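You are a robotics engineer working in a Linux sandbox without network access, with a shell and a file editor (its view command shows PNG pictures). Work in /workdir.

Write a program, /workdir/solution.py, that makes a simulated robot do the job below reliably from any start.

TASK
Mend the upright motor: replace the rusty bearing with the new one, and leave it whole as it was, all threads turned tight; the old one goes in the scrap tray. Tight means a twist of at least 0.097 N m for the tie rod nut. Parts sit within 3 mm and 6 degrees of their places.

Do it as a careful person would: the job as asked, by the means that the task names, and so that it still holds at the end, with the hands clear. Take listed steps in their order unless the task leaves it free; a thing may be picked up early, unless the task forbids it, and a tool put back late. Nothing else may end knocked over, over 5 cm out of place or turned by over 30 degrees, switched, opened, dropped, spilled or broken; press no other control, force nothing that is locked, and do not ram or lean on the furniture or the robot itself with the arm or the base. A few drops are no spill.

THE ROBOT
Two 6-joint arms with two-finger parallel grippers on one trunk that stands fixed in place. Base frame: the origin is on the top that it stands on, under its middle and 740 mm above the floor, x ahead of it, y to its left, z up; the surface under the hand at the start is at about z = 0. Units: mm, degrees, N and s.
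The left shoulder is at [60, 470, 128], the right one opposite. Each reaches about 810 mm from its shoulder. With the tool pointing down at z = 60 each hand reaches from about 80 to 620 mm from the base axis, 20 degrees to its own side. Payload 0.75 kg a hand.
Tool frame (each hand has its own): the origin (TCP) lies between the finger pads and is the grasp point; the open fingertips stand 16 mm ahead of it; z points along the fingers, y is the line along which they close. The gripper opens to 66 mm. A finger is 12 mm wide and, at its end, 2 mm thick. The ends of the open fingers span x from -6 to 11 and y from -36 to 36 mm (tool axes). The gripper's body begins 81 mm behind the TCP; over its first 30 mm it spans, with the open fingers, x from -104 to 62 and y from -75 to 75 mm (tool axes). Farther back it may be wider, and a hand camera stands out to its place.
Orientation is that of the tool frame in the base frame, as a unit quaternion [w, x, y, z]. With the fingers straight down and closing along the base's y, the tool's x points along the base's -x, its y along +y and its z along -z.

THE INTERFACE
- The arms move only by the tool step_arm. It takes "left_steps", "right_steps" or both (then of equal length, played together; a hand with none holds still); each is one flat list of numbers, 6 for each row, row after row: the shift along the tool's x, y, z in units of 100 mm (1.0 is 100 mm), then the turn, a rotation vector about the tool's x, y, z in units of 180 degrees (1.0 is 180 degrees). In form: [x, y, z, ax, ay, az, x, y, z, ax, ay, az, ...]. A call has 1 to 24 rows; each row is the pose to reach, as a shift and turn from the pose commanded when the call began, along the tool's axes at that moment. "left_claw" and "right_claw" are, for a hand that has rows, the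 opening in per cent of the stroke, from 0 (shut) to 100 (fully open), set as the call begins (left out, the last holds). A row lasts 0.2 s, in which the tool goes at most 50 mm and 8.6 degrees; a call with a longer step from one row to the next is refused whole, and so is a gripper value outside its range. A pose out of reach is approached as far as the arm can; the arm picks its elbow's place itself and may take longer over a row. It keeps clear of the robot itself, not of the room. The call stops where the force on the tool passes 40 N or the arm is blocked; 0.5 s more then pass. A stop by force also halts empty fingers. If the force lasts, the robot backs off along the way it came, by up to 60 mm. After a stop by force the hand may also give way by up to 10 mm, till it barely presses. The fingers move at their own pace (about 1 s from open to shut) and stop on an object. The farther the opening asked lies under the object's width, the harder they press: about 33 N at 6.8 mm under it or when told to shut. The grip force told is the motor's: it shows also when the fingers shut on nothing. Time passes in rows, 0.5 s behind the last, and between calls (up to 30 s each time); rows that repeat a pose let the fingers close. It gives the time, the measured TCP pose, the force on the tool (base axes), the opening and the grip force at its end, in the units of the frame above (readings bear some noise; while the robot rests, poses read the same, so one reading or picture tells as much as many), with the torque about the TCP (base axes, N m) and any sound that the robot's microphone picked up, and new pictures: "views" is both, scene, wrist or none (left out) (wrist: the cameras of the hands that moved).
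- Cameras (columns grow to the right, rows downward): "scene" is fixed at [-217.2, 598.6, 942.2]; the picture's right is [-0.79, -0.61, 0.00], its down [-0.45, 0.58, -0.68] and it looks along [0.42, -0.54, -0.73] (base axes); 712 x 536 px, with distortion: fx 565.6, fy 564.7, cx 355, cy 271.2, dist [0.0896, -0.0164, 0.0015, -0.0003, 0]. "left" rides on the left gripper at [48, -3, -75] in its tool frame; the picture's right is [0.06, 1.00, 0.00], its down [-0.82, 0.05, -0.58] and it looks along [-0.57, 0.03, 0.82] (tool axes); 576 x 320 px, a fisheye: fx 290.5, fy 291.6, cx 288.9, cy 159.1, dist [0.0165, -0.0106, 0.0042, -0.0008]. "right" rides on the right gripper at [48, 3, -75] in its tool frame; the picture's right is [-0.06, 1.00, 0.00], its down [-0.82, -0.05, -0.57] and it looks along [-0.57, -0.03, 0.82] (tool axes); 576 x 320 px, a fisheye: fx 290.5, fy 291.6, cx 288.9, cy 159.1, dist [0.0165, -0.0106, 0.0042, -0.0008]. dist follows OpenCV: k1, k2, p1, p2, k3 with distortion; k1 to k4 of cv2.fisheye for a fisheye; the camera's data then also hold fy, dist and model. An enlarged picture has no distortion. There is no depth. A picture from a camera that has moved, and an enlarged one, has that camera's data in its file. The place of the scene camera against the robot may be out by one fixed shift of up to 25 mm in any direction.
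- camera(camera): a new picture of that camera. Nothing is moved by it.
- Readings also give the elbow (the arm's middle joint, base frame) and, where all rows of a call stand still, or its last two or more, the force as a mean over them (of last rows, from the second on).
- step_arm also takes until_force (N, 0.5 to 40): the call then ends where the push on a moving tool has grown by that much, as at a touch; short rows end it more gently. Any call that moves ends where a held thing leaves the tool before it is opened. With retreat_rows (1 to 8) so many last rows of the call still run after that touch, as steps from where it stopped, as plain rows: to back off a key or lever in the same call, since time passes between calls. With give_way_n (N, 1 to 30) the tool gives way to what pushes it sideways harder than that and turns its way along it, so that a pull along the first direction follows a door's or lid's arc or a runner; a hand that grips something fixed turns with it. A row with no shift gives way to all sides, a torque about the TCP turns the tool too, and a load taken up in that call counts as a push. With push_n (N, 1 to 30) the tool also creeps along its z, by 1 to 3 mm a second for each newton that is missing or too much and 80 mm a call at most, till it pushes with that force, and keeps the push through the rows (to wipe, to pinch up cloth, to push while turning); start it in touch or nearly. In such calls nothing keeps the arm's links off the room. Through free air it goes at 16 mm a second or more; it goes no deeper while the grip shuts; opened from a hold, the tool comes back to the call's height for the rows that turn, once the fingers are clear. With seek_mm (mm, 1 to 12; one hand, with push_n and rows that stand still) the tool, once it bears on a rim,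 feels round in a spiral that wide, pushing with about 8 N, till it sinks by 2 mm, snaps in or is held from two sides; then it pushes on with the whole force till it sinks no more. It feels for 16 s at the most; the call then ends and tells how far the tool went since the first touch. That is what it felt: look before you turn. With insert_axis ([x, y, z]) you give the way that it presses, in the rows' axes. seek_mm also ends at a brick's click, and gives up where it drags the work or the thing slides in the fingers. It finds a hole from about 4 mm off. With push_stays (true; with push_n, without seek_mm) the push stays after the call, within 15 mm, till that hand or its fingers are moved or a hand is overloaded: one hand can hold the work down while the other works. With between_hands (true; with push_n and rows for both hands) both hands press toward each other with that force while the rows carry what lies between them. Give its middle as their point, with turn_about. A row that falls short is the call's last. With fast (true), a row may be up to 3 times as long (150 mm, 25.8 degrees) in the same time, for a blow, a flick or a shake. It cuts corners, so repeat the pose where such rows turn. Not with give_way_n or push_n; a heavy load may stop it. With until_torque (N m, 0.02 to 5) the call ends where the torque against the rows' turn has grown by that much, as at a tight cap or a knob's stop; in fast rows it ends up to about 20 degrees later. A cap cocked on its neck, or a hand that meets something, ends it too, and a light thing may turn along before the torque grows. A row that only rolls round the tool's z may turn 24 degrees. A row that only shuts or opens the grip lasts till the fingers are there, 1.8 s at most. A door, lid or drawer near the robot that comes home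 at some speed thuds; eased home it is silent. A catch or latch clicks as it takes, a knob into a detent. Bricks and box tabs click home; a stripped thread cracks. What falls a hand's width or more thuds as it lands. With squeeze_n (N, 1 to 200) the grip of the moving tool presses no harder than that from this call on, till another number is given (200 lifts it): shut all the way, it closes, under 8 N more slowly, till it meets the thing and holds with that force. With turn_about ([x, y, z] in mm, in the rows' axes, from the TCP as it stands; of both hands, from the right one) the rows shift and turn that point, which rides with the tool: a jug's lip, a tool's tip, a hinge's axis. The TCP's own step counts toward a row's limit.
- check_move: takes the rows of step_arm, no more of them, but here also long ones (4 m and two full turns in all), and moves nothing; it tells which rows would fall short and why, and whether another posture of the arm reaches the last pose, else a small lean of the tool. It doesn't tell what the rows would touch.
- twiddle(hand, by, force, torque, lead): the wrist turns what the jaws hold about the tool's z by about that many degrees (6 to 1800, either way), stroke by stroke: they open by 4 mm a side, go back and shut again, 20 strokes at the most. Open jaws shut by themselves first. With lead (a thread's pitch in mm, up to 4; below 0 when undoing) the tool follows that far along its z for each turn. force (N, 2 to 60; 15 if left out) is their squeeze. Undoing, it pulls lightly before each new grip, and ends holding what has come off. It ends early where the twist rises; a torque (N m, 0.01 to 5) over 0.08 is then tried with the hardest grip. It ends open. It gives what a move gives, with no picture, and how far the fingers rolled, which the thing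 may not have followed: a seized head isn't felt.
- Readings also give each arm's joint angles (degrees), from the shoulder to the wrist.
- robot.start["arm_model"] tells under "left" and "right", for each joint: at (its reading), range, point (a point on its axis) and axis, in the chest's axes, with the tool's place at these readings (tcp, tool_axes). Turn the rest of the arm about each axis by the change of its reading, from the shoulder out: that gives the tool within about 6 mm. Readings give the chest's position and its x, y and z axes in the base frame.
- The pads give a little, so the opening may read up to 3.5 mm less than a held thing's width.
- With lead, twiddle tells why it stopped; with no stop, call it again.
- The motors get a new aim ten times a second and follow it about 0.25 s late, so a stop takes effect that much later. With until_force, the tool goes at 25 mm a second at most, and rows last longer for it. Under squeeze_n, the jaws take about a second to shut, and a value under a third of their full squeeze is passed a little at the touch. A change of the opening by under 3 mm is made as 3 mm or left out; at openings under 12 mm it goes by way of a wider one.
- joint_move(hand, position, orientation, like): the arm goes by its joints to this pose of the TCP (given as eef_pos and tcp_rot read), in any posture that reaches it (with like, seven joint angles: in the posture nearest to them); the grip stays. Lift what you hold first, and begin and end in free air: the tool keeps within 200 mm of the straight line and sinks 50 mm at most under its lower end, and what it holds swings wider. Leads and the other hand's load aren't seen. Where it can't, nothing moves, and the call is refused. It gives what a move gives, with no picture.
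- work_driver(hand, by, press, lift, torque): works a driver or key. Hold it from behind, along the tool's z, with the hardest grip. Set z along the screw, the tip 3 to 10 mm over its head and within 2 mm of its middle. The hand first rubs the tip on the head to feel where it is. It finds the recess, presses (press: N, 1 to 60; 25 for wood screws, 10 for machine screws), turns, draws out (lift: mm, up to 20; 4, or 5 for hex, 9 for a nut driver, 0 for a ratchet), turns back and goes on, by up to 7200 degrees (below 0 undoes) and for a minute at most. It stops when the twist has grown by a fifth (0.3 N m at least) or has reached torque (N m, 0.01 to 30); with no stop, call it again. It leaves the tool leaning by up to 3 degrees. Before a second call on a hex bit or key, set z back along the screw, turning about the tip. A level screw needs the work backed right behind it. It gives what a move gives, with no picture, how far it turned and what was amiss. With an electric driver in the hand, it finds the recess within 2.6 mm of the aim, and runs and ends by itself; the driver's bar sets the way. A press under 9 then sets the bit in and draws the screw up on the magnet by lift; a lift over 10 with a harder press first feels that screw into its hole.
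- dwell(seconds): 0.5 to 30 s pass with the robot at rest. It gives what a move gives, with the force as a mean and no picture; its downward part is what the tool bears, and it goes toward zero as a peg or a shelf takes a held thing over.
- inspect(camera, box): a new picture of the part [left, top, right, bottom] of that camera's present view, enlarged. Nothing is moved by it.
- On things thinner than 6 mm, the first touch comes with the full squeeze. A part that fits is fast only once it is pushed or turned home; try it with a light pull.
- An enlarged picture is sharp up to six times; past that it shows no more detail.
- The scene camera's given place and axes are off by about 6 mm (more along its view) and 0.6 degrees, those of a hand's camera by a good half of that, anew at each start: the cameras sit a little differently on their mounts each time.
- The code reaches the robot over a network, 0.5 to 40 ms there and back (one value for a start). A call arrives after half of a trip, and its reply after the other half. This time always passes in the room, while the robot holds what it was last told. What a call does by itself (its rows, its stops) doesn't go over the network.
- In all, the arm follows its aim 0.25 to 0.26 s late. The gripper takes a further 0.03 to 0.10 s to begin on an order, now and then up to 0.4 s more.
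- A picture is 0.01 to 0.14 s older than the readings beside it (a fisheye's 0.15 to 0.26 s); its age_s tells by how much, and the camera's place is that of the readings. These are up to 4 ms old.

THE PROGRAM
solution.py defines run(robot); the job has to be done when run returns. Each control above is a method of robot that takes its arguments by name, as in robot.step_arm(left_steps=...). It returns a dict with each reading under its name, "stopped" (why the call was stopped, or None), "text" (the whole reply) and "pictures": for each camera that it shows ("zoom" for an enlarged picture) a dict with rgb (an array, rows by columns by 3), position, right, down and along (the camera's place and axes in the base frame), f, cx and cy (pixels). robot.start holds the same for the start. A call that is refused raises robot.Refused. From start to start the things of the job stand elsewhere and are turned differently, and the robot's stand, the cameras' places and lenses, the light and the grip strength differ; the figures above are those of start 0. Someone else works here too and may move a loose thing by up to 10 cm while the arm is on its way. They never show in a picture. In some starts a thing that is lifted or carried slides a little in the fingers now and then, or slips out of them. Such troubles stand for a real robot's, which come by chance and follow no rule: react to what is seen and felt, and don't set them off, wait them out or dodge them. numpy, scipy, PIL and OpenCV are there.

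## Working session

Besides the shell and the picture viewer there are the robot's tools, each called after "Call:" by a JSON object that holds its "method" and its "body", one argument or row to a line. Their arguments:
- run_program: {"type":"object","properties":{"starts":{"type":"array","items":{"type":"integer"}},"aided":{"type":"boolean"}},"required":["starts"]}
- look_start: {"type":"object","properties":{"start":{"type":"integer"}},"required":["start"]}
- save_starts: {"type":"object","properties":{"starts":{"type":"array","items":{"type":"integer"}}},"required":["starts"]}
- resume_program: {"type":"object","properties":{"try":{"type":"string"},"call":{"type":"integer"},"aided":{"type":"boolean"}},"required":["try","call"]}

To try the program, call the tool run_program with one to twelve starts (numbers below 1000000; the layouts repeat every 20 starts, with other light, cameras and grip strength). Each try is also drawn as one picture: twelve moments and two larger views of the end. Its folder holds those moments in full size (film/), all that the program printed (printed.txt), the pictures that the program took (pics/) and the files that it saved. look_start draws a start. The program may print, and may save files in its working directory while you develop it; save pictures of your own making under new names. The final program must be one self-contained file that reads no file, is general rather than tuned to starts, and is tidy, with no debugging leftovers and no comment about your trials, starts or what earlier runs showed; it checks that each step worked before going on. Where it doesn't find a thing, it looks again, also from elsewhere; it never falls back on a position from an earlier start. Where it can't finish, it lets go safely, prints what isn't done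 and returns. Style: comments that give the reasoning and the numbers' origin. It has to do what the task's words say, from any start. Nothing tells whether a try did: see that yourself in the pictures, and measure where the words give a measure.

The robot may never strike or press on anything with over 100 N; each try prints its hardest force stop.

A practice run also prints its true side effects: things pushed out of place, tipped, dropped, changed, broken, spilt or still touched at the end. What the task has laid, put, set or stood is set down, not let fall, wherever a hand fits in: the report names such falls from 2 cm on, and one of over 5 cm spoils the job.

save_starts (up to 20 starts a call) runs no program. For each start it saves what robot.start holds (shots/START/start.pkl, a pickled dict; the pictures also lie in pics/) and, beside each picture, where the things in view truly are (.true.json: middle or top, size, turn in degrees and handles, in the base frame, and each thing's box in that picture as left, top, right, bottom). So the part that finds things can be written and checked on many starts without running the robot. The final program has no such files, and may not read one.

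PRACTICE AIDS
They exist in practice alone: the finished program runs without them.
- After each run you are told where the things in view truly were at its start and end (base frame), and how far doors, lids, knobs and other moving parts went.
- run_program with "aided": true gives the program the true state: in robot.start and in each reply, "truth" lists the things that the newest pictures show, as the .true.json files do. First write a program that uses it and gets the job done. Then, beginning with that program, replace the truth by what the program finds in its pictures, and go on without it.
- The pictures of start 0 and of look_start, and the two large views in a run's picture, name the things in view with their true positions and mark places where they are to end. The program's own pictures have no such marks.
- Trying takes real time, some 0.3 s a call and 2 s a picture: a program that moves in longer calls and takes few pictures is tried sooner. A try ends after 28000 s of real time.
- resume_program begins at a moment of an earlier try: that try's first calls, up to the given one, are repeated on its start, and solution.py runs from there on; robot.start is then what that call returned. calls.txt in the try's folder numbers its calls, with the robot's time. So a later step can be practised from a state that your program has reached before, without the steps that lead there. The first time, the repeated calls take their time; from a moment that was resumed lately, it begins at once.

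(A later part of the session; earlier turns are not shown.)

```bash
cd /workdir; cat src/60_job.py
```

```text
# ---------------------------------------------------------------- looking and handling

def around(pose, turns):
    """A pose turned about its own axis by each of these angles."""
    return [pose @ upright((0, 0, 0), yaw) for yaw in turns]


ANY_WAY = np.arange(0, 360, 15)


class Worker:
    """Finds things, takes them and puts them down. What goes wrong raises Trouble."""

    def __init__(self, robot):
        self.scene, self.bench = Eye(robot, "scene"), Bench()
        self.arms = [Arm(robot, "left"), Arm(robot, "right")]
        self.arm = self.arms[0]  # the one at work; the other is parked

    # -- moving

    def travel(self, arm, goal, claw=None):
        if arm is not self.arm:
            self.park(self.arm)
            self.arm = arm
        if not arm.in_step:
            arm.get_in_step()
        end = arm.joints_for(goal)
        if end is not None:
            arm.recall(end)
            end = arm.joints_for(goal, end)
        path = end is not None and self.bench.route(arm, end, max(arm.width, claw or 0))
        if not path:
            raise Trouble(f"the {arm.name} arm has no clear way to {goal.p.round()}")
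        stopped = arm.drive(path, claw=claw)
        if stopped:
            raise Trouble(f"the {arm.name} arm was stopped: {stopped}")
        arm.learn_sag(end)

    def park(self, arm):
        """Out to its own side, with the fingers above the 265 mm high leaflet."""
        place = Pose((285, 0.93 * arm.shoulder[1], 310), downward(0))
        if norm(arm.tool.p - place.p) > 25:
            self.travel(arm, place, claw=66)

    def plan(self, grips, stops, opening, but=None, arms=None):
        arms = arms or sorted(self.arms, key=lambda arm: arm is not self.arm)
        _, found = self.bench.plan(arms, grips, stops, opening, but)
        if found is None:
            raise Trouble(f"no hand gets at {stops[0][0].p.round()}")
        return found

    def watch(self, point, distance, arms=None, turns=ANY_WAY):
        """Points a hand camera at a place. Returns the arm."""
        # The fingertips show 26 degrees off the tool's axis. The camera sees well between open
        # fingers; past a held part it has to look on the other side.
        ahead = Pose(self.arm.mount.p + distance * turn((-14 if self.arm.load else -42) * Y) @ UP)
        grips = [(((lean + 15) / 20) ** 2, ahead @ Pose(R=downward(0, lean).T))
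                 for lean in range(-35, 16, 10)]
        arm, _, (tool,) = self.plan(grips, [around(Pose(point), turns)], 66, arms=arms)
        self.travel(arm, tool, claw=None if arm.load else 66)
        return arm

    # -- looking

    def look(self, eye, *close_up):
        """A picture in which what the hand holds is masked."""
        view = eye.look(*close_up)
        if eye is self.arm and eye.load:
            view.cover(eye.mount.local(eye.held.at(eye.load.outline())), 6)
        return view

    def spot(self, eye, thing, near=None):
        """Searches one camera's view of the bench, and checks the likely places on close-ups."""
        bench, view = self.bench, self.look(eye)
        low, high = (bench.LOW, bench.HIGH) if near is None else (near[:2] - 130, near[:2] + 130)
        places = [place for place in thing.candidates(view, low, high)[:30]
                  if thing is bench.motor
                  or not bench.hides(place + thing.height * UP, view.camera.p, thing)]
        for place in places[:4]:
            fit = thing.match(self.look(eye, *thing.bounds(place)), place, thing.doubt)
            if thing.is_it(fit):
                return fit
        return None

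    def search(self, thing, skip_scene=False):
        """Looks where a thing was, then with the scene camera, then all over the bench.

        Returns the camera that has found it, and the match.
        """
        stations = [flat((x, y)) for x in (200, 60, 340) for y in (-90, 90, -280, 280)]
        if thing.near is not None:
            stations.sort(key=lambda station: norm(station - thing.near))
        for station in [thing.near, "scene", *stations]:
            if station is None or isinstance(station, str) and skip_scene:
                continue
            try:
                eye = self.scene if isinstance(station, str) else self.watch(flat(station), 330)
            except Trouble:
                continue
            fit = self.spot(eye, thing)
            if fit:
                return eye, fit
        raise Trouble(f"the {thing.name} is nowhere to be seen")

    def find(self, thing):
        """Makes sure that a thing's place is known. What fell over its seat may be back in it."""
        if thing.pose:
            return
        near = thing.near
        if near is not None and isinstance(thing, Part):
            thing.pose = self.bench.seat(thing, thing.rest)
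            if norm((near - thing.pose.p)[:2]) < 25 and self.check(self.watch(thing.pose.p, 170), thing):
                return
            thing.lose(near)
        thing.place_at(self.search(thing)[1].pose)

    def fix(self, arm, mm=2.0, degrees=0.7):
        """Sees where the hand truly is, from the motor's edges. Returns the match."""
        motor, view = self.bench.motor, self.look(arm)
        for scale in (1, 3):
            fit = Match(view, self.bench.motor_shape(), motor.pose, view.camera.p,
                        scale * np.repeat([mm, degrees], 3)).search().refine()
            if fit.score > motor.good and fit.support > 60:
                arm.sighted(motor.pose @ fit.pose.inverse() @ arm.tool)
                return fit
        return None

    def check(self, arm, thing):
        """Takes a close look at a thing and notes its pose. False if it isn't about there."""
        place, doubt = thing.pose.p, (3, 3, 2, 1, 1)
        mounted = self.bench.mounted(thing)
        if mounted:  # then only its height is open, and the slanting view tells that well
            self.fix(arm)
            place, doubt = self.bench.seat(thing, place[2]).p, (0.3, 0.3, 3, 0.7, 0.7)
        yaw = thing.pose.yaw if thing.period == 180 else None
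        fit = thing.match(self.look(arm, *thing.bounds(place)), place, doubt, yaw)
        if not thing.is_it(fit):
            fit = None if mounted else self.spot(arm, thing, place)
        if fit:
            thing.place_at(fit.pose)
        else:
            thing.lose(place)
        return bool(fit)

    def check_hold(self, arm):
        """Sees how the part sits in the fingers now; it may have slid, or fallen out."""
        part, guess = arm.load, arm.tool @ arm.held
        if arm.width < part.width - 5:
            raise Trouble(f"the {part.name} has slipped from the fingers")
        view, middle = arm.look(*part.bounds(guess.p)), guess.at(part.height / 2 * UP)
        for scale in (1, 3):
            spread = scale * np.array([1.5, 1.5, 1.5, 3, 3, 3 if part.period else 0])
            fit = Match(view, part.shape, guess, middle, spread).search(60 * scale).refine()
            if fit.score > part.good:
                arm.held = arm.tool.inverse() @ fit.pose
                return
        raise Trouble(f"the {part.name} sits askew in the fingers")

    def free_spot(self, part, near, holds):
        """Poses for a part on a bare place of the bench: roomy, easy to reach, yet near.

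        `holds` lists the ways to hold it: cost, arm and grip.
        """
        bench, options = self.bench, []
        grid = np.array([(x, y, 0.0) for x in range(90, 340, 20) for y in range(-480, 481, 20)])
        rooms = np.min([bench.distance(grid + 5 * UP, part)]
                       + [norm(grid - spot) - other.radius for other, spot in bench.spots.items()
                          if other is not part], 0) - part.radius
        for place, room in zip(grid[rooms > 18], rooms[rooms > 18]):
            cost = (beyond(60, room) / 30 + norm(place - flat(near)) / 300
                    + beyond(place[0] + part.radius, 220) / 50)
            for price, arm, held in holds:
                extra, tool = bench.stance(arm, held, around(Pose(place), ANY_WAY[::4]),
                                           part.opening, part)
                if tool:
                    options.append((cost + price + extra, place, arm))
        radius = part.radius + 18
        for _, place, arm in sorted(options, key=lambda option: option[0]):
            if all(norm(point - place) > radius for point in bench.clutter):
                if arm.load or self.bare(arm, place, radius):
                    bench.spots[part] = place
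                    return around(Pose(place), ANY_WAY)
        raise Trouble(f"there is no free place for the {part.name}")

    def bare(self, arm, place, radius):
        """Whether a round patch of the bench shows no edges; shadows are too soft to count."""
        span = np.arange(-radius, radius + 1, 2.0)
        view = self.watch(place, 160 + 1.5 * radius, [arm]).look()
        image, shown = view.plan(0, place[0] + span, place[1] + span)
        slope = np.hypot(*(norm(cv2.Sobel(image, cv2.CV_32F, *k, scale=0.125))
                           for k in ((1, 0), (0, 1))))
        patch = np.hypot(span[None], span[:, None]) < radius
        i, j = np.nonzero(patch & shown & (slope > 14))
        if len(i) >= 5:
            self.bench.clutter += list(place + np.c_[span[j], span[i], 0 * i][::len(i) // 100 + 1])
        return len(i) < 5 and shown[patch].mean() > 0.7

    # -- taking and putting down

    def take(self, part, destination):
        """Takes a part in a grip that also serves at one of the destination's poses."""
        for _ in range(4):
            self.find(part)
            place = part.pose
            arm, held, (tool, _) = self.plan(part.grips(), [around(place, part.alike), destination],
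                                             part.opening, part)
            self.travel(arm, tool @ BACK, claw=part.opening)
            if not self.check(arm, part) or norm(part.pose.p - place.p) > 12:
                continue  # it has been moved
            turned = wrap(part.pose.yaw - place.yaw, part.period or 1e-6)
            goal = tool.nudged(np.r_[part.pose.p - place.p, 0, 0, turned], place.p)
            if arm.line(goal, mm=12, until_force=25):
                raise Trouble(f"the hand has met something on its way to the {part.name}")
            if self.bench.mounted(part):
                self.fix(arm)
            arm.settle(goal, mm=0.9, height=1.5)
            self.shut(arm, part)
            self.lift(arm, part)
            return arm
        raise Trouble(f"the {part.name} is not where it was seen")

    def shut(self, arm, part):
        """The pads give by up to 3.5 mm, and a nut is 2 mm wider across its corners."""
        arm.claw(0)
        if not part.width - 4 < arm.width < part.width + 2:
            raise Trouble(f"the fingers have missed the {part.name}")

    def lift(self, arm, part):
        """Draws a gripped part straight up until it is clear."""
        rise = part.entry + 15 - part.pose.p[2] if self.bench.mounted(part) else 25
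        arm.load, arm.held = part, arm.tool.inverse() @ part.pose
        part.lose(part.pose.p)
        stopped = arm.shift(rise * UP)
        if stopped:
            raise Trouble(f"the {part.name} did not come away: {stopped}")
        self.check_hold(arm)

    def carry(self, arm, poses, height):
        """Brings the held part to so high above the easiest of these poses; returns that pose."""
        part = arm.load
        _, _, (tool,) = self.plan([(0, arm.held)], [poses], part.opening, arms=[arm])
        place = tool @ arm.held
        self.travel(arm, tool.moved(height * UP))
        return place

    def release(self, arm):
        """Lets go, and draws the hand back to where it sees the part."""
        part = arm.load
        arm.relax()
        part.pose = arm.tool @ arm.held
        part.place_at(part.pose)
        arm.claw(part.opening)
        arm.load = None
        arm.line(arm.tool @ BACK, mm=12)

    def set_down(self, arm, place):
        """Lowers the held part on to a place that it hovers over, till it bears."""
        self.check_hold(arm)
        goal = place @ arm.held.inverse()
        arm.line(goal.moved(6 * UP), mm=12, until_force=25)
        if (arm.tool @ arm.held).p[2] < place.p[2] + 11:
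            arm.shift((goal.p[2] - 3 - arm.tool.p[2]) * UP)  # 3 mm too deep press with 8 N
        if (arm.tool @ arm.held).p[2] > place.p[2] + 6:
            raise Trouble(f"something is under the {arm.load.name}")
        self.release(arm)

    def insert(self, arm):
        """Puts the held part on its rod or shaft, as far as it goes without turning."""
        part, bench = arm.load, self.bench
        hover = part.entry + 14 - part.rest
        seat = self.carry(arm, around(bench.seat(part, part.rest), part.alike), hover)

        def at(z):
            return Pose(flat(seat.p, z), seat.R) @ arm.held.inverse()

        for _ in range(4):
            if part is not bench.shield:  # which hides the motor; earlier sightings serve then
                self.fix(arm)
            self.check_hold(arm)
            arm.line(at(part.entry + 3), mm=6)  # the chamfers catch what is under 2 mm off
            arm.settle(at(part.entry + 3), arm.held.p, mm=0.5, height=2)
            arm.lower(at(part.entry - 4), arm.held.p, mm=3, force=13)
            self.check_hold(arm)
            if (arm.tool @ arm.held).p[2] < part.entry - 2.5:
                break
            arm.line(at(part.entry + 14), mm=6)
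        else:
            raise Trouble(f"the {part.name} does not go on")
        arm.lower(at(part.rest), arm.held.p, mm=6, force=13)
        self.release(arm)

    def press(self, part):
        """Presses a part down with both fingertips, set just beside the shaft."""
        top = around(part.pose.moved((part.height - part.tips) * UP), ANY_WAY)
        arm, _, (tool,) = self.plan(part.grips(), [top], 20, part)
        self.travel(arm, tool @ BACK, claw=part.opening)
        self.fix(arm)
        arm.line(tool.moved(4 * UP), mm=12, claw=20)
        arm.settle(tool.moved(4 * UP), mm=0.9, height=2)
        # Push fits take up to 30 N, and the soft arm gives 1 mm or more for each newton.
        arm.clicked = False
        arm.shift(-60 * UP, mm=2.6, until_force=30)
        arm.line(tool @ BACK, mm=12, claw=part.opening)
        return arm

    def recover(self):
        """After a mishap: sets down what is still held, frees the fingers and draws back."""
        arm, part = self.arm, self.arm.load
        if part and arm.width > part.width - 5:
            arm.line(arm.tool.moved(25 * UP), mm=6, until_force=20)
            place = self.carry(arm, self.free_spot(part, arm.tool.p, [(0, arm, arm.held)]), 30)
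            arm.line(place.moved(-2 * UP) @ arm.held.inverse(), mm=6, until_force=15)
            self.release(arm)
            return
        if part:
            part.lose((arm.tool @ arm.held).p)
            arm.load = None
        arm.claw(min(66, max(arm.width + 14, 26)))
        arm.line(arm.tool @ Pose(-35 * UP), mm=12)


# ---------------------------------------------------------------- the job

class Repair(Worker):
    """The steps of the job. Each starts from what is known now, so that it can be repeated."""

    TIGHT = 0.17  # N m beyond the wrist's friction: 0.097 is asked, and readings scatter by 0.02
    END = 167.0  # the strokes use the last joint's range of 175 degrees up to here

    def get_ready(self):
        """Finds the motor, and sets all three cameras and both arms' readings by it."""
        bench, motor = self.bench, self.bench.motor
        for arm in self.arms:
            self.park(arm)
            arm.calibrate()
        eye, fit = self.search(motor)
        motor.place_at(Pose(flat(fit.pose.p), fit.pose.R))
        if eye is self.scene:
            eye.camera = motor.pose @ fit.pose.inverse() @ eye.camera
        bench.shield.pose = bench.seat(bench.shield)
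        self.arms.sort(key=lambda arm: norm(arm.shoulder - motor.pose.p))
        self.learn(self.arms[0], anchor=True)
        self.learn(self.arms[1])
        for part in (*bench.nuts, bench.shield):
            part.pose = bench.seat(part)

    def learn(self, arm, anchor=False):
        """Views of the motor from several sides tell the errors of an arm's readings."""
        motor, box_side = self.bench.motor, 0.0
        for turns in (ANY_WAY, *np.split(ANY_WAY, 4)):
            try:
                self.watch(flat(motor.pose.p, 135), 200 if arm.sightings else 270, [arm], turns)
            except Trouble:
                continue
            if not arm.calibrated:
                arm.calibrate()
            if not arm.sightings:  # the first view may be 50 mm and 6 degrees off
                fit = self.spot(arm, motor, motor.pose.p)
                if not fit:
                    continue
                flip = 180 * round(wrap(motor.pose.yaw - fit.pose.yaw) / 180)
                arm.sighted(motor.pose @ around(fit.pose, [flip])[0].inverse() @ arm.tool)
            fit = self.fix(arm, 3.0, 1.2)
            if fit and anchor:
                # Only the terminal box tells the motor from itself turned half round.
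                flipped = Match(fit.view, fit.shape, around(fit.pose, [180])[0], fit.pivot, fit.spread)
                box_side += fit.score - flipped.refine().score
                shift = arm.anchor()
                motor.pose = motor.pose.moved(shift)
                self.bench.shield.pose = self.bench.seat(self.bench.shield)
                self.scene.camera = self.scene.camera.moved(shift)
        if box_side < 0:
            motor.pose = around(motor.pose, [180])[0]
        if anchor and not arm.sightings:
            raise Trouble("the hand camera does not find the motor")

    # -- the nuts

    def wrench(self, nut):
        """The arm and tool pose for turning a nut: upright, or leaning as little as will do."""
        grips = [((lean / 1.5) ** 2, nut.grip(-lean)) for lean in range(14)]
        arm, _, (tool,) = self.plan(grips, [around(nut.pose, ANY_WAY)], nut.opening, nut)
        return arm, tool

    def grip_nut(self, arm, tool, nut, way):
        """Rolls back and grips the nut's flats. Returns the stroke that there is room for."""
        def stance():
            """`tool` rolled to the first pair of flats within the joint's range."""
            first = -way * self.END - arm.sense * arm.joints_for(tool)[5]
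            roll = first + way * (way * (nut.pose.yaw - tool.yaw - first) % 60)
            touch = nut.pose.p + (nut.tips + 4 + 15 * np.sin(np.radians(tool.tilt))) * UP
            return Pose(touch, tool.R @ turn(-roll * UP)) @ Pose((4 - TIP) * UP)

        def roll_to(goal):
            arm.roll(arm.sense * (arm.joints_for(goal)[5] - arm.aim[5]))

        if arm is not self.arm or norm(arm.tool.p - stance().p) > 8:
            self.travel(arm, stance() @ Pose(-30 * UP), claw=nut.opening)
        roll_to(stance())
        if not self.check(arm, nut):
            raise Trouble(f"the {nut.name} is not on its rod")
        goal = stance()
        if abs(arm.tool.gap(goal)[5]) > 10:
            roll_to(goal)
        arm.settle(goal, (0, 0, TIP - 4), mm=0.8)
        self.shut(arm, nut)
        return self.END - way * arm.sense * arm.aim[5]

    def turn_nut(self, arm, nut, by):
        arm.roll(by)
        height = np.clip(nut.pose.p[2] + by / 360 * PITCH, NUT_SEAT, THREAD_START)
        nut.pose = upright(flat(nut.pose.p, height), nut.pose.yaw + by)

    def unscrew(self, nut):
        """Undoes a nut stroke by stroke, and lays it on the bench."""
        self.find(nut)
        if not self.bench.mounted(nut):
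            return
        arm, tool = self.wrench(nut)
        spot = self.free_spot(nut, tool.p, [(0, arm, tool.inverse() @ nut.pose)])
        for count in range(12):  # 7 strokes of 300 degrees come short of the 6 turns, 8 suffice
            stroke = self.grip_nut(arm, tool, nut, 1)
            last = nut.pose.p[2] > THREAD_START - 0.55 or count > 7 and nut.pose.p[2] > THREAD_START - 1.5
            arm.shift(UP)  # the nut rises by 1 mm in a stroke
            self.turn_nut(arm, nut, stroke)
            if last:
                self.lift(arm, nut)
                return self.set_down(arm, self.carry(arm, spot, 30))
            arm.claw(nut.opening)
        raise Trouble(f"the {nut.name} does not come off")

    def screw_on(self, nut):
        """Puts a nut on its rod, runs it down and feels it tight."""
        self.find(nut)
        if not self.bench.mounted(nut):
            self.insert(self.take(nut, around(self.bench.seat(nut, nut.rest), nut.alike)))
        arm, tool = self.wrench(nut)
        self.travel(arm, tool @ Pose(-30 * UP), claw=nut.opening)
        idle = []  # the twist reading is the wrist motor's, so it includes that joint's friction
        for by in (30, -6, -5, -5, -5, -5, -5):
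            arm.roll(by)
            idle.append(arm.twist)
        idle = np.median(idle[2:])
        for _ in range(14):
            stroke = self.grip_nut(arm, tool, nut, -1)
            arm.shift(-2 * UP)  # a light push lets the thread start
            # Quickly till half a millimetre, which is 150 degrees, above the seat.
            free = np.clip((nut.pose.p[2] - NUT_SEAT - 0.5) / PITCH * 360, 0, stroke)
            self.turn_nut(arm, nut, -free)
            twist, stroke = 0.0, stroke - free
            while stroke > 3 and twist < self.TIGHT:
                step = 6 if twist < 0.06 else 3  # once seated, a degree adds 0.012 N m
                self.turn_nut(arm, nut, -step)
                twist, stroke = abs(arm.twist - idle), stroke - step
                if twist >= self.TIGHT:  # a second reading guards against the scatter
                    arm.rest()
                    twist = (twist + abs(arm.twist - idle)) / 2
            arm.relax()
            arm.claw(nut.opening)
            if twist >= self.TIGHT:
                if self.check(arm, nut) and nut.pose.p[2] < NUT_SEAT + 1:
                    return arm.line(arm.tool @ Pose(-30 * UP), mm=12)
                raise Trouble(f"the {nut.name} binds before it is down")
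        raise Trouble(f"the {nut.name} does not get tight")

    # -- the shield and the bearings

    def shield_spot(self):
        """The shield needs the most room, so its place is chosen before the nuts are put down."""
        part = self.bench.shield
        plans = [self.bench.plan([arm], part.grips(), [[part.pose]], part.opening, part)
                 for arm in self.arms]
        return self.free_spot(part, part.pose.p, [(cost, *way[:2]) for cost, way in plans if way])

    def uncover(self):
        """Lays the end shield on the bench."""
        part = self.bench.shield
        self.find(part)
        if self.bench.mounted(part):
            spot = self.shield_spot()
            arm = self.take(part, spot)
            self.set_down(arm, self.carry(arm, spot, 30))
        self.bench.old.pose = self.bench.seat(self.bench.old)

    def scrap(self, part):
        """Sets a part down in the middle of the tray, and sees that it lies there."""
        tray = self.bench.tray

        def floor():
            self.find(tray)
            return around(Pose(flat(tray.pose.p, TRAY_FLOOR)), ANY_WAY)

        def inside():
            self.find(part)
            return (np.abs(tray.pose.local(part.pose.p)) < (*(TRAY_HALF - part.radius), 12)).all()

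        if floor() and inside():
            return
        arm = self.take(part, floor())
        for _ in range(4):
            place = self.carry(arm, floor(), 70)
            if self.check(arm, tray) and norm((tray.pose.p - place.p)[:2]) < 10:
                self.set_down(arm, Pose(flat(tray.pose.p, TRAY_FLOOR), place.R))
                break
        if arm.load or not self.check(arm, part) or not inside():
            raise Trouble(f"the {part.name} is not in the tray")

    def fit(self, part):
        """Puts a bearing or the shield in its seat, and sees that it is right down."""
        arm = self.take(part, around(self.bench.seat(part), part.alike))
        self.insert(arm)
        if self.check(arm, part) and (part is self.bench.new or part.pose.p[2] > part.rest + 1):
            arm = self.press(part)
            self.check(arm, part)
        if not part.pose or part.pose.p[2] > part.rest + 1.1 and not arm.clicked:
            raise Trouble(f"the {part.name} is not seated")

    # -- the whole

    def steps(self):
        bench = self.bench
        return [("find the motor", self.get_ready),
                *((f"find the {x.name}", partial(self.find, x)) for x in (bench.tray, bench.new)),
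                ("find a place for the end shield", self.shield_spot),
                *((f"take the {nut.name} off", partial(self.unscrew, nut)) for nut in bench.nuts),
                ("take the end shield off", self.uncover),
                ("put the rusty bearing in the scrap tray", partial(self.scrap, bench.old)),
                *((f"put the {x.name} on", partial(self.fit, x)) for x in (bench.new, bench.shield)),
                *((f"screw the {x.name} tight", partial(self.screw_on, x)) for x in bench.nuts)]

    def attempt(self, name, step):
        """Does a step, and after a mishap tidies up and does it again. Returns if it worked."""
        for _ in range(5):
            try:
                step()
                return True
            except Trouble as trouble:
                print(f"While trying to {name}: {trouble}.")
            with suppress(Trouble):
                self.recover()
        return False


def run(robot):
    job = Repair(robot)
    steps = job.steps()
    while steps and job.attempt(*steps[0]):
        steps.pop(0)
    if not job.attempt("take the hand away", partial(job.park, job.arm)):
        steps.append(("take the hand away", None))
    print("Not done: " + "; ".join(name for name, _ in steps) if steps else "The motor is mended.")
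```

```bash
cd /workdir; for f in dev/harness.py dev/trace.py dev/main.py dev/lib.py dev/plansim.py dev/mos.py; do echo "#### $f"; cat $f; done
```

```text
#### dev/harness.py


# ======== development harness
import pickle, sys, os, time
np.set_printoptions(precision=2, suppress=True, linewidth=200)
LOG = None
def log(*a):
    global LOG
    if LOG is None: LOG = open('log.txt', 'a')
    print(*a, file=LOG, flush=True)
class Rec:
    def __init__(s, robot, n=0): s.r = robot; s.start = robot.start; s.Refused = robot.Refused; s.n = n; s.last = robot.start
    def __getattr__(s, name):
        def f(**kw):
            s.n += 1; r = getattr(s.r, name)(**kw); s.last = r
            extra = [l for l in r['text'].split('\n') if not l.startswith(('left_', 'right_', 'chest', 't:', 'left joints allow', 'right joints allow'))] if name in ('step_arm', 'dwell', 'twiddle') else []
            if extra: log('   CALL', s.n, name, {k: v for k, v in kw.items() if 'steps' not in k}, '->', ' / '.join(extra)[:400])
            return r
        return f
def draw(m, name, k=1.5):
    v = m.view; im = cv2.resize(v.rgb, None, fx=k, fy=k, interpolation=cv2.INTER_CUBIC)
    for p, w in zip(getattr(m, 'uv', []), getattr(m, 'w', [])): cv2.circle(im, tuple(int(x) for x in ((p + .5) * k - .5) * 16), 14, (0, 255, 0) if w > .1 else (255, 0, 0), -1, 16, 4)
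    cs, _ = cv2.findContours(1 - v.free, cv2.RETR_EXTERNAL, cv2.CHAIN_APPROX_SIMPLE); cv2.polylines(im, [(c * k).astype(np.int32) for c in cs], True, (255, 255, 0), 1)
    cv2.imwrite(name + '.jpg', im[..., ::-1])
class _P(pickle.Pickler):
    def persistent_id(s, o):
        if isinstance(o, Rec): return ('robot',)
        if isinstance(o, type) and globals().get(o.__name__) is o: return ('class', o.__name__)
        return None
    def reducer_override(s, o):
        t = type(o)
        if globals().get(t.__name__) is t and not isinstance(o, Rec) and hasattr(o, '__dict__'): return (object.__new__, (t,), o.__dict__)
        return NotImplemented
class _U(pickle.Unpickler):
    robot = None
    def persistent_load(s, k): return s.robot if k[0] == 'robot' else globals()[k[1]]
def save(robot, name, state):
    robot.dwell(seconds=0.5)
    with open('ck_%.1f_%.0f.pkl' % (robot.last['t'], robot.last['left_eef_pos'][0]), 'wb') as f: _P(f).dump((robot.n, name, state))
    log('CHECKPOINT', name, 'call', robot.n, 't', robot.last['t'])
def load(robot, path=None):
    import glob
    if path is None: path = sorted(glob.glob('/workdir/runs/*/ck_%.1f_%.0f.pkl' % (robot.start['t'], robot.start['left_eef_pos'][0])))[-1]
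    u = _U(open(path, 'rb')); u.robot = robot; n, name, state = u.load()
    if robot is not None: robot.n = n; log('RESUMED', path, name)
    return name, state
def truth(robot, names=None):
    r = robot.camera(camera='scene')
    T = r.get('truth', [])
    for t in T:
        if names is None or any(n in t['name'] for n in names): log('   TRUE', t['name'], t.get('centre'), t.get('size'), 'yaw', t.get('yaw'), 'tilt', t.get('tilt'))
    return T
SHOT = [0]
def shot(arm, name, box=None):
    v = arm.look(box); SHOT[0] += 1; name = '%02d_%s' % (SHOT[0], name)
    cv2.imwrite(name + '.jpg', v.rgb[..., ::-1])
    with open(name + '.view', 'wb') as f: _P(f).dump((v, arm.tool, arm.mount, arm.width))
    return v
def loadview(path):
    u = _U(open(path, 'rb')); return u.load()
#### dev/trace.py


# ======== tracing
DEPTH = [0]; CUR = {}; NPIC = [0]; KEEP = [True]
def fmt(x):
    if isinstance(x, Pose): return '<%s y%.1f t%.1f>' % (x.p.round(1), x.yaw, x.tilt)
    if isinstance(x, (Thing, Eye)): return x.name
    if isinstance(x, Match): return 'fit(%.2f/%.0f %s d%s)' % (x.score, x.support, fmt(x.pose), x.moved.round(1))
    if isinstance(x, np.ndarray): return str(x.round(1)) if x.size < 8 else '[..]'
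    if isinstance(x, (list, tuple)): return '[%s]' % ', '.join(fmt(v) for v in x) if len(x) < 4 else '[%s..%d]' % (fmt(x[0]), len(x))
    if isinstance(x, float): return '%.2f' % x
    return str(x)[:60] if not isinstance(x, (View, Shape)) else '.'
def traced(cls, name, pre=False, post=None):
    f = getattr(cls, name)
    def g(self, *a, **k):
        head = '%s(%s)' % (name, ', '.join(fmt(x) for x in a)); ind = ' ' * DEPTH[0]
        if pre: log('%s> %s  #%d' % (ind, head, CUR['r'].n))
        DEPTH[0] += 1; n0 = CUR['r'].n; t0 = time.process_time()
        try: out = f(self, *a, **k)
        except Trouble as e: log('%s! %s: %s' % (ind, name, e)); raise
        finally: DEPTH[0] -= 1
        if not pre or out is not None or post: log('%s%s -> %s %s (%dc %.1fs)' % (ind, '< ' + name if pre else head, fmt(out), post(self, a, out) if post else '', CUR['r'].n - n0, time.process_time() - t0))
        return out
    setattr(cls, name, g)
def st(a): return 'q%s lag%s F%s w%.1f tip%s' % (a.q.round(1), (a.aim - a.q).round(2), np.round(a.robot.last.get(a.name + '_wrist_force', [0]), 0), a.width, a.tool.at(TIP * UP).round(1)) + (' foot' + fmt(a.tool @ a.held) if a.load else '')
def dump(m, tag):
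    NPIC[0] += 1; name = 'v%03d_%s' % (NPIC[0] + CUR.get('base', 0), tag.replace(' ', '_'))
    if isinstance(m, Match):
        try:
            P, uv, along, J = m.linearise(); _, o, s = m.view.edges_across(uv, along, 3); m.uv, m.w = uv, (s * np.exp(-.5 * (o / .8) ** 2)).max(1)
        except Exception: pass
        draw(m, name, 1); v = m.view
    else: v = m; cv2.imwrite(name + '.jpg', v.rgb[..., ::-1])
    if KEEP[0]:
        import copy; w = copy.copy(v); w.image = w._edge_maps = None; w.rgb = cv2.imencode('.jpg', v.rgb, [1, 95])[1]; w.free = cv2.imencode('.png', v.free)[1]
        with open(name + '.vw', 'wb') as f: _P(f).dump((w, m.pose if isinstance(m, Match) else None))
    return name[:4]
def loadvw(path):
    v, pose = _U(open(path, 'rb')).load(); v.rgb = cv2.imdecode(v.rgb, 1); v.free = cv2.imdecode(v.free, 0); v.image = cv2.GaussianBlur(v.rgb.astype(np.float32), (0, 0), .7); return v, pose
def trace_all():
    for n in ('spot', 'search', 'find', 'free_spot', 'take', 'lift', 'carry', 'release', 'set_down', 'insert', 'press', 'recover'): traced(Worker, n, True)
    for n in ('learn',): traced(Repair, n, True, lambda s, a, o: 'err %s motor %s' % (a[0].errors, fmt(s.bench.motor.pose)))
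    traced(Repair, 'wrench'); traced(Repair, 'grip_nut', False, lambda s, a, o: st(a[0]))
    traced(Repair, 'turn_nut', False, lambda s, a, o: 'tw %.2f w %.1f q6 %.1f z %.2f' % (a[0].twist, a[0].width, a[0].q[5], a[1].pose.p[2]))
    traced(Worker, 'travel', False, lambda s, a, o: st(a[0])); traced(Worker, 'bare', False, lambda s, a, o: dump(CUR['view'], 'bare'))
    traced(Worker, 'check', False, lambda s, a, o: fmt(a[1].pose))
    def pf(s, a, o):
        m = CUR['match']; return ('' if o else 'FAILED ' + fmt(m)) + dump(m, 'fix') + ' trim%s' % a[0].trim
    traced(Worker, 'fix', False, pf)
    def ph(s, a, o): return dump(CUR['match'], 'hold') + ' %.2f held %s %s d%s ' % (CUR['match'].score, a[0].held.p, angles(a[0].held.R @ np.diag([-1, 1, -1.])).round(1), CUR['match'].moved.round(1)) + st(a[0])
    traced(Worker, 'check_hold', False, ph)
    traced(Thing, 'match', False, lambda s, a, o: s.name + ' ' + dump(o, s.name))
    traced(Thing, 'candidates', False, lambda s, a, o: ' '.join(str(p[:2].round()) for p in o[:5]) + ' ' + dump(a[0], 'wide'))
    traced(Arm, 'settle', False, lambda s, a, o: 'gap%s' % s.tool.gap(a[0]))
    traced(Arm, 'lower', False, lambda s, a, o: st(s))
    traced(Arm, 'shift', False, lambda s, a, o: st(s)); traced(Arm, 'calibrate', False, lambda s, a, o: '%.2f %s' % (CUR['match'].score, s.mount.p))
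    f = Match.refine
    def refine(self, *a): CUR['match'] = self; return f(self, *a)
    Match.refine = refine
    f2 = Eye.look
    def look(self, *a): CUR['view'] = f2(self, *a); return CUR['view']
    Eye.look = look
#### dev/main.py

def run(robot):
    import traceback
    robot = CUR['r'] = Rec(robot); trace_all(); first = 0; T0 = time.time()
    if robot.start['t'] > 0:
        first, job = load(robot); CUR['base'] = 500
    else: job = Repair(robot)
    for i, (name, step) in enumerate(job.steps()):
        if i < first: continue
        if i and i > first: save(robot, i, job)
        if i >= STOP: break
        log('==== STEP', i, name, '#%d' % robot.n, 'wall %.0f' % (time.time() - T0), time.strftime('%H:%M:%S'))
        for attempt in range(TRIES):
            try: step(); break
            except Trouble as e:
                print(name, '-', e); log('TROUBLE', e); truth(robot)
                if attempt == TRIES - 1: return
                with suppress(Trouble): job.recover()
            except Exception: log(traceback.format_exc()); raise
        if robot.last.get('truth') is not None and i > 2: truth(robot, ['nut', 'bearing', 'shield'])
    job.park(job.arm); print('done', robot.n); log('END wall %.0f' % (time.time() - T0))
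#### dev/lib.py
import glob as _g, sys
sys.path.insert(0,'/workdir/dev')
for _f in sorted(_g.glob('/workdir/src/[0-9]*.py'))+['/workdir/dev/harness.py']: exec(compile(open(_f).read(),_f,'exec'))
from mos import mos
def over(m,k=1.5):
    v=m.view; im=cv2.resize(v.rgb,None,fx=k,fy=k,interpolation=cv2.INTER_CUBIC)
    for p,w in zip(getattr(m,'uv',[]),getattr(m,'w',[])): cv2.circle(im,tuple(int(x) for x in ((p+.5)*k-.5)*16),14,(0,255,0) if w>.1 else (255,0,0),-1,16,4)
    return im
def hough(views,rs,zs,at=(0,0),n=120,hide=None):
    H=np.zeros((len(zs),len(rs))); e=radial(np.arange(n)*360/n)
    for v in views:
        gx,gy=(cv2.Sobel(v.image,cv2.CV_32F,*k,scale=.25) for k in((1,0),(0,1)))
        for i,z in enumerate(zs):
            P=flat(at,z)+rs[:,None,None]*e; u=v.project(P).astype(np.float32); t=unit(v.project(P+.05*np.cross(UP,e))-u)
            g=norm(cv2.remap(gx,u[...,0],u[...,1],1)*-t[...,1:]+cv2.remap(gy,u[...,0],u[...,1],1)*t[...,:1]); ok=v.shows(u)
            H[i]+=(g/(g+25)*ok).sum(1)/np.maximum(ok.sum(1),n/3)
    return H/len(views)
def peaks(H,rs,zs,k=14):
    from scipy.ndimage import maximum_filter
    I=np.argwhere((H==maximum_filter(H,(15,7)))); I=sorted(I,key=lambda i:-H[tuple(i)])[:k]
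    return sorted([(round(float(rs[j]),2),round(float(zs[i]),2),round(float(H[i,j]),2)) for i,j in I])
#### dev/plansim.py
"""Offline test of the planning: perfect vision, ideal arms. usage: plansim.py layouts... """
exec(open('/workdir/dev/lib.py').read()); exec(open('/workdir/dev/trace.py').read())
import json, traceback
class Fake:
    class Refused(Exception): pass
    def __init__(s, k): s.start = pickle.load(open(f'/workdir/shots/{k}/start.pkl', 'rb')); s.n = 0
NEW = {0:(27,-95),1:(52,-149),2:(82,72),3:(132,-89),4:(3,-141),5:(293,-49),6:(221,-35),7:(133,-52),8:(69,-78),9:(15,-113),10:(215,-53),11:(33,-255),12:(88,-122),13:(181,-298),14:(84,-43),15:(91,-134),16:(165,-87),17:(112,-71),18:(155,-3),19:(21,-180)}
def truth_of(k):
    T = {}
    for c in ('left', 'right', 'scene'):
        for t in json.load(open(f'/workdir/shots/{k}/pics/000_{c}.true.json'))['things']: T[t['name']] = t
    return T
S = {}
def leaf_dist(P):
    L = S['leaf']; Q = L.local(P)   # x along the board, y depth (front at -96)
    d = np.maximum.reduce([(-96 + 0.5 * Q[..., 2] - Q[..., 1]) / 1.118, np.abs(Q[..., 0]) - 210, Q[..., 2] - 265, Q[..., 1] - 96])
    return d
def note(arm, q):
    tool = arm.tool_at(q); P = tool.at(hand_points(arm.width)[0])
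    if arm.load: P = np.vstack([P, (tool @ arm.held).at(arm.load.outline())])
    P = np.vstack([P, np.linspace(tool.p, tool.at(arm.WRIST), 5)])
    d = leaf_dist(P).min()
    if d < S['leafmin'][0]: S['leafmin'] = (round(d), S['step'], tool.p.round())
def play(self, aims, claw=None, **o):
    if claw is not None: self.width = claw
    if o.get('until_force') == 30: return 'force'
    off = self.aim - self.q; self.aim = np.array(aims[-1]); self.q = self.aim - off; note(self, self.q)
    self.twist = 0.3 if S.get('tight') and S['tight']() else 0
def drive(self, path, mm=35, claw=None, **o):
    if claw is not None: self.width = claw
    for a, b in zip([self.q] + list(path), path):
        for q in self.ramp(a, b, 25): note(self, q)
    self.q = np.array(path[-1]); self.aim = self.aim_for(self.q)
Arm.play, Arm.drive = play, drive
Arm.get_in_step = Arm.calibrate = Arm.rest = Arm.relax = lambda s: None
Arm.learn_sag = lambda s, q: None
Arm.settle = lambda s, goal, *a, **k: s.line(goal)
Arm.lower = lambda s, goal, *a, **k: s.line(goal)
Worker.fix = lambda *a: None; Worker.check_hold = lambda *a: None
def check(s, arm, t):
    if s.bench.mounted(t) and not isinstance(t, Nut): t.pose = s.bench.seat(t)
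    return True
Worker.check = check
def shut(s, arm, part): arm.width = part.width
Worker.shut = shut
def bare(s, arm, place, r):
    s.watch(place, 160 + 1.5 * r, [arm]); ok = leaf_dist(place[None])[0] * 1.118 > r; g = place + r * np.concatenate([radial(np.arange(0, 360, 10.)) * k for k in (.3, .6, .8, 1)]); s.bench.clutter += list(g[leaf_dist(g) < 0]); S['out'].append('bare%s%s' % (place[:2].astype(int), '' if ok else 'NO')); return ok
Worker.bare = bare
_plan = Bench.plan
def plan(s, arms, grips, stops, opening, but=None):
    c, way = _plan(s, arms, grips, stops, opening, but)
    if but is not None: S['out'].append('%s:%s' % (but.name[:3], '%s%.0f/%.1f' % (way[0].name[0], way[2][0].tilt, c) if way else '-'))
    return c, way
Bench.plan = plan
def sim(k, seed, new=None):
    rng = np.random.default_rng(seed); T = truth_of(k); job = Repair(Fake(k)); b = job.bench
    lf = T['leaflet']; L = upright(flat(lf['centre']), lf['yaw'])
    if L.R[0, 1] < 0: L = upright(L.p, lf['yaw'] + 180)
    S.update(leaf=L, leafmin=(999,), step='ready', out=[], tight=None)
    for arm in job.arms:
        if seed: arm.errors[:] = rng.normal(size=9) * [.5, .3, .3, 2.5, 1.5, 3, 4, 4, .3]
        job.park(arm)
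    b.motor.pose = upright(flat(T['ribbed end shield']['centre']) + (flat(rng.normal(size=2) * 3) if seed else 0))
    tr = T['scrap tray']; b.tray.pose = upright(flat(tr.get('centre') or tr['top']), tr['yaw']); b.new.pose = upright(flat(NEW[k] if new is None else new))
    for part in (*b.nuts, b.shield): part.pose = b.seat(part)
    job.arms.sort(key=lambda arm: norm(arm.shoulder - b.motor.pose.p))
    for arm in job.arms:
        for turns in (ANY_WAY, *np.split(ANY_WAY, 4)):
            with suppress(Trouble): job.watch(flat(b.motor.pose.p, 135), 200, [arm], turns)
    t0 = time.process_time(); bad = []
    for name, step in job.steps()[3:]:
        S['step'] = name
        if 'screw' in name: nut = step.args[0]; S['tight'] = lambda: nut.pose is not None and nut.pose.p[2] <= NUT_SEAT and job.arm.width < 14
        try: step()
        except Trouble as e: bad.append(f'{name}: {e}'); job.arm.load = None; break
    return '%2d %s leaf%s cpu%.0f | %s' % (k, 'FAIL ' + str(bad) if bad else 'ok', S['leafmin'], time.process_time() - t0, ' '.join(S['out']))
if __name__ == '__main__':
    seed = int(sys.argv[1])
    for k in map(int, sys.argv[2:]): print(sim(k, seed), flush=True)
#### dev/mos.py
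import sys,glob
from PIL import Image, ImageDraw
def mos(ims,cols,out='/workdir/pics/a.png',labels=None,scale=1):
    ims=[Image.open(i) if isinstance(i,str) else Image.fromarray(i) for i in ims]
    if scale!=1: ims=[i.resize((int(i.size[0]*scale),int(i.size[1]*scale)),Image.LANCZOS) for i in ims]
    w=max(i.size[0] for i in ims); h=max(i.size[1] for i in ims)
    M=Image.new('RGB',(w*cols,h*((len(ims)+cols-1)//cols))); d=ImageDraw.Draw(M)
    for k,im in enumerate(ims):
        M.paste(im,((k%cols)*w,(k//cols)*h))
        if labels: d.text(((k%cols)*w+3,(k//cols)*h+3),str(labels[k]),fill=(255,255,0))
    M.save(out)
if __name__=='__main__':
    fs=sys.argv[3:]; mos(fs,int(sys.argv[1]),labels=[f.split('/')[-1] for f in fs],scale=float(sys.argv[2]))
```

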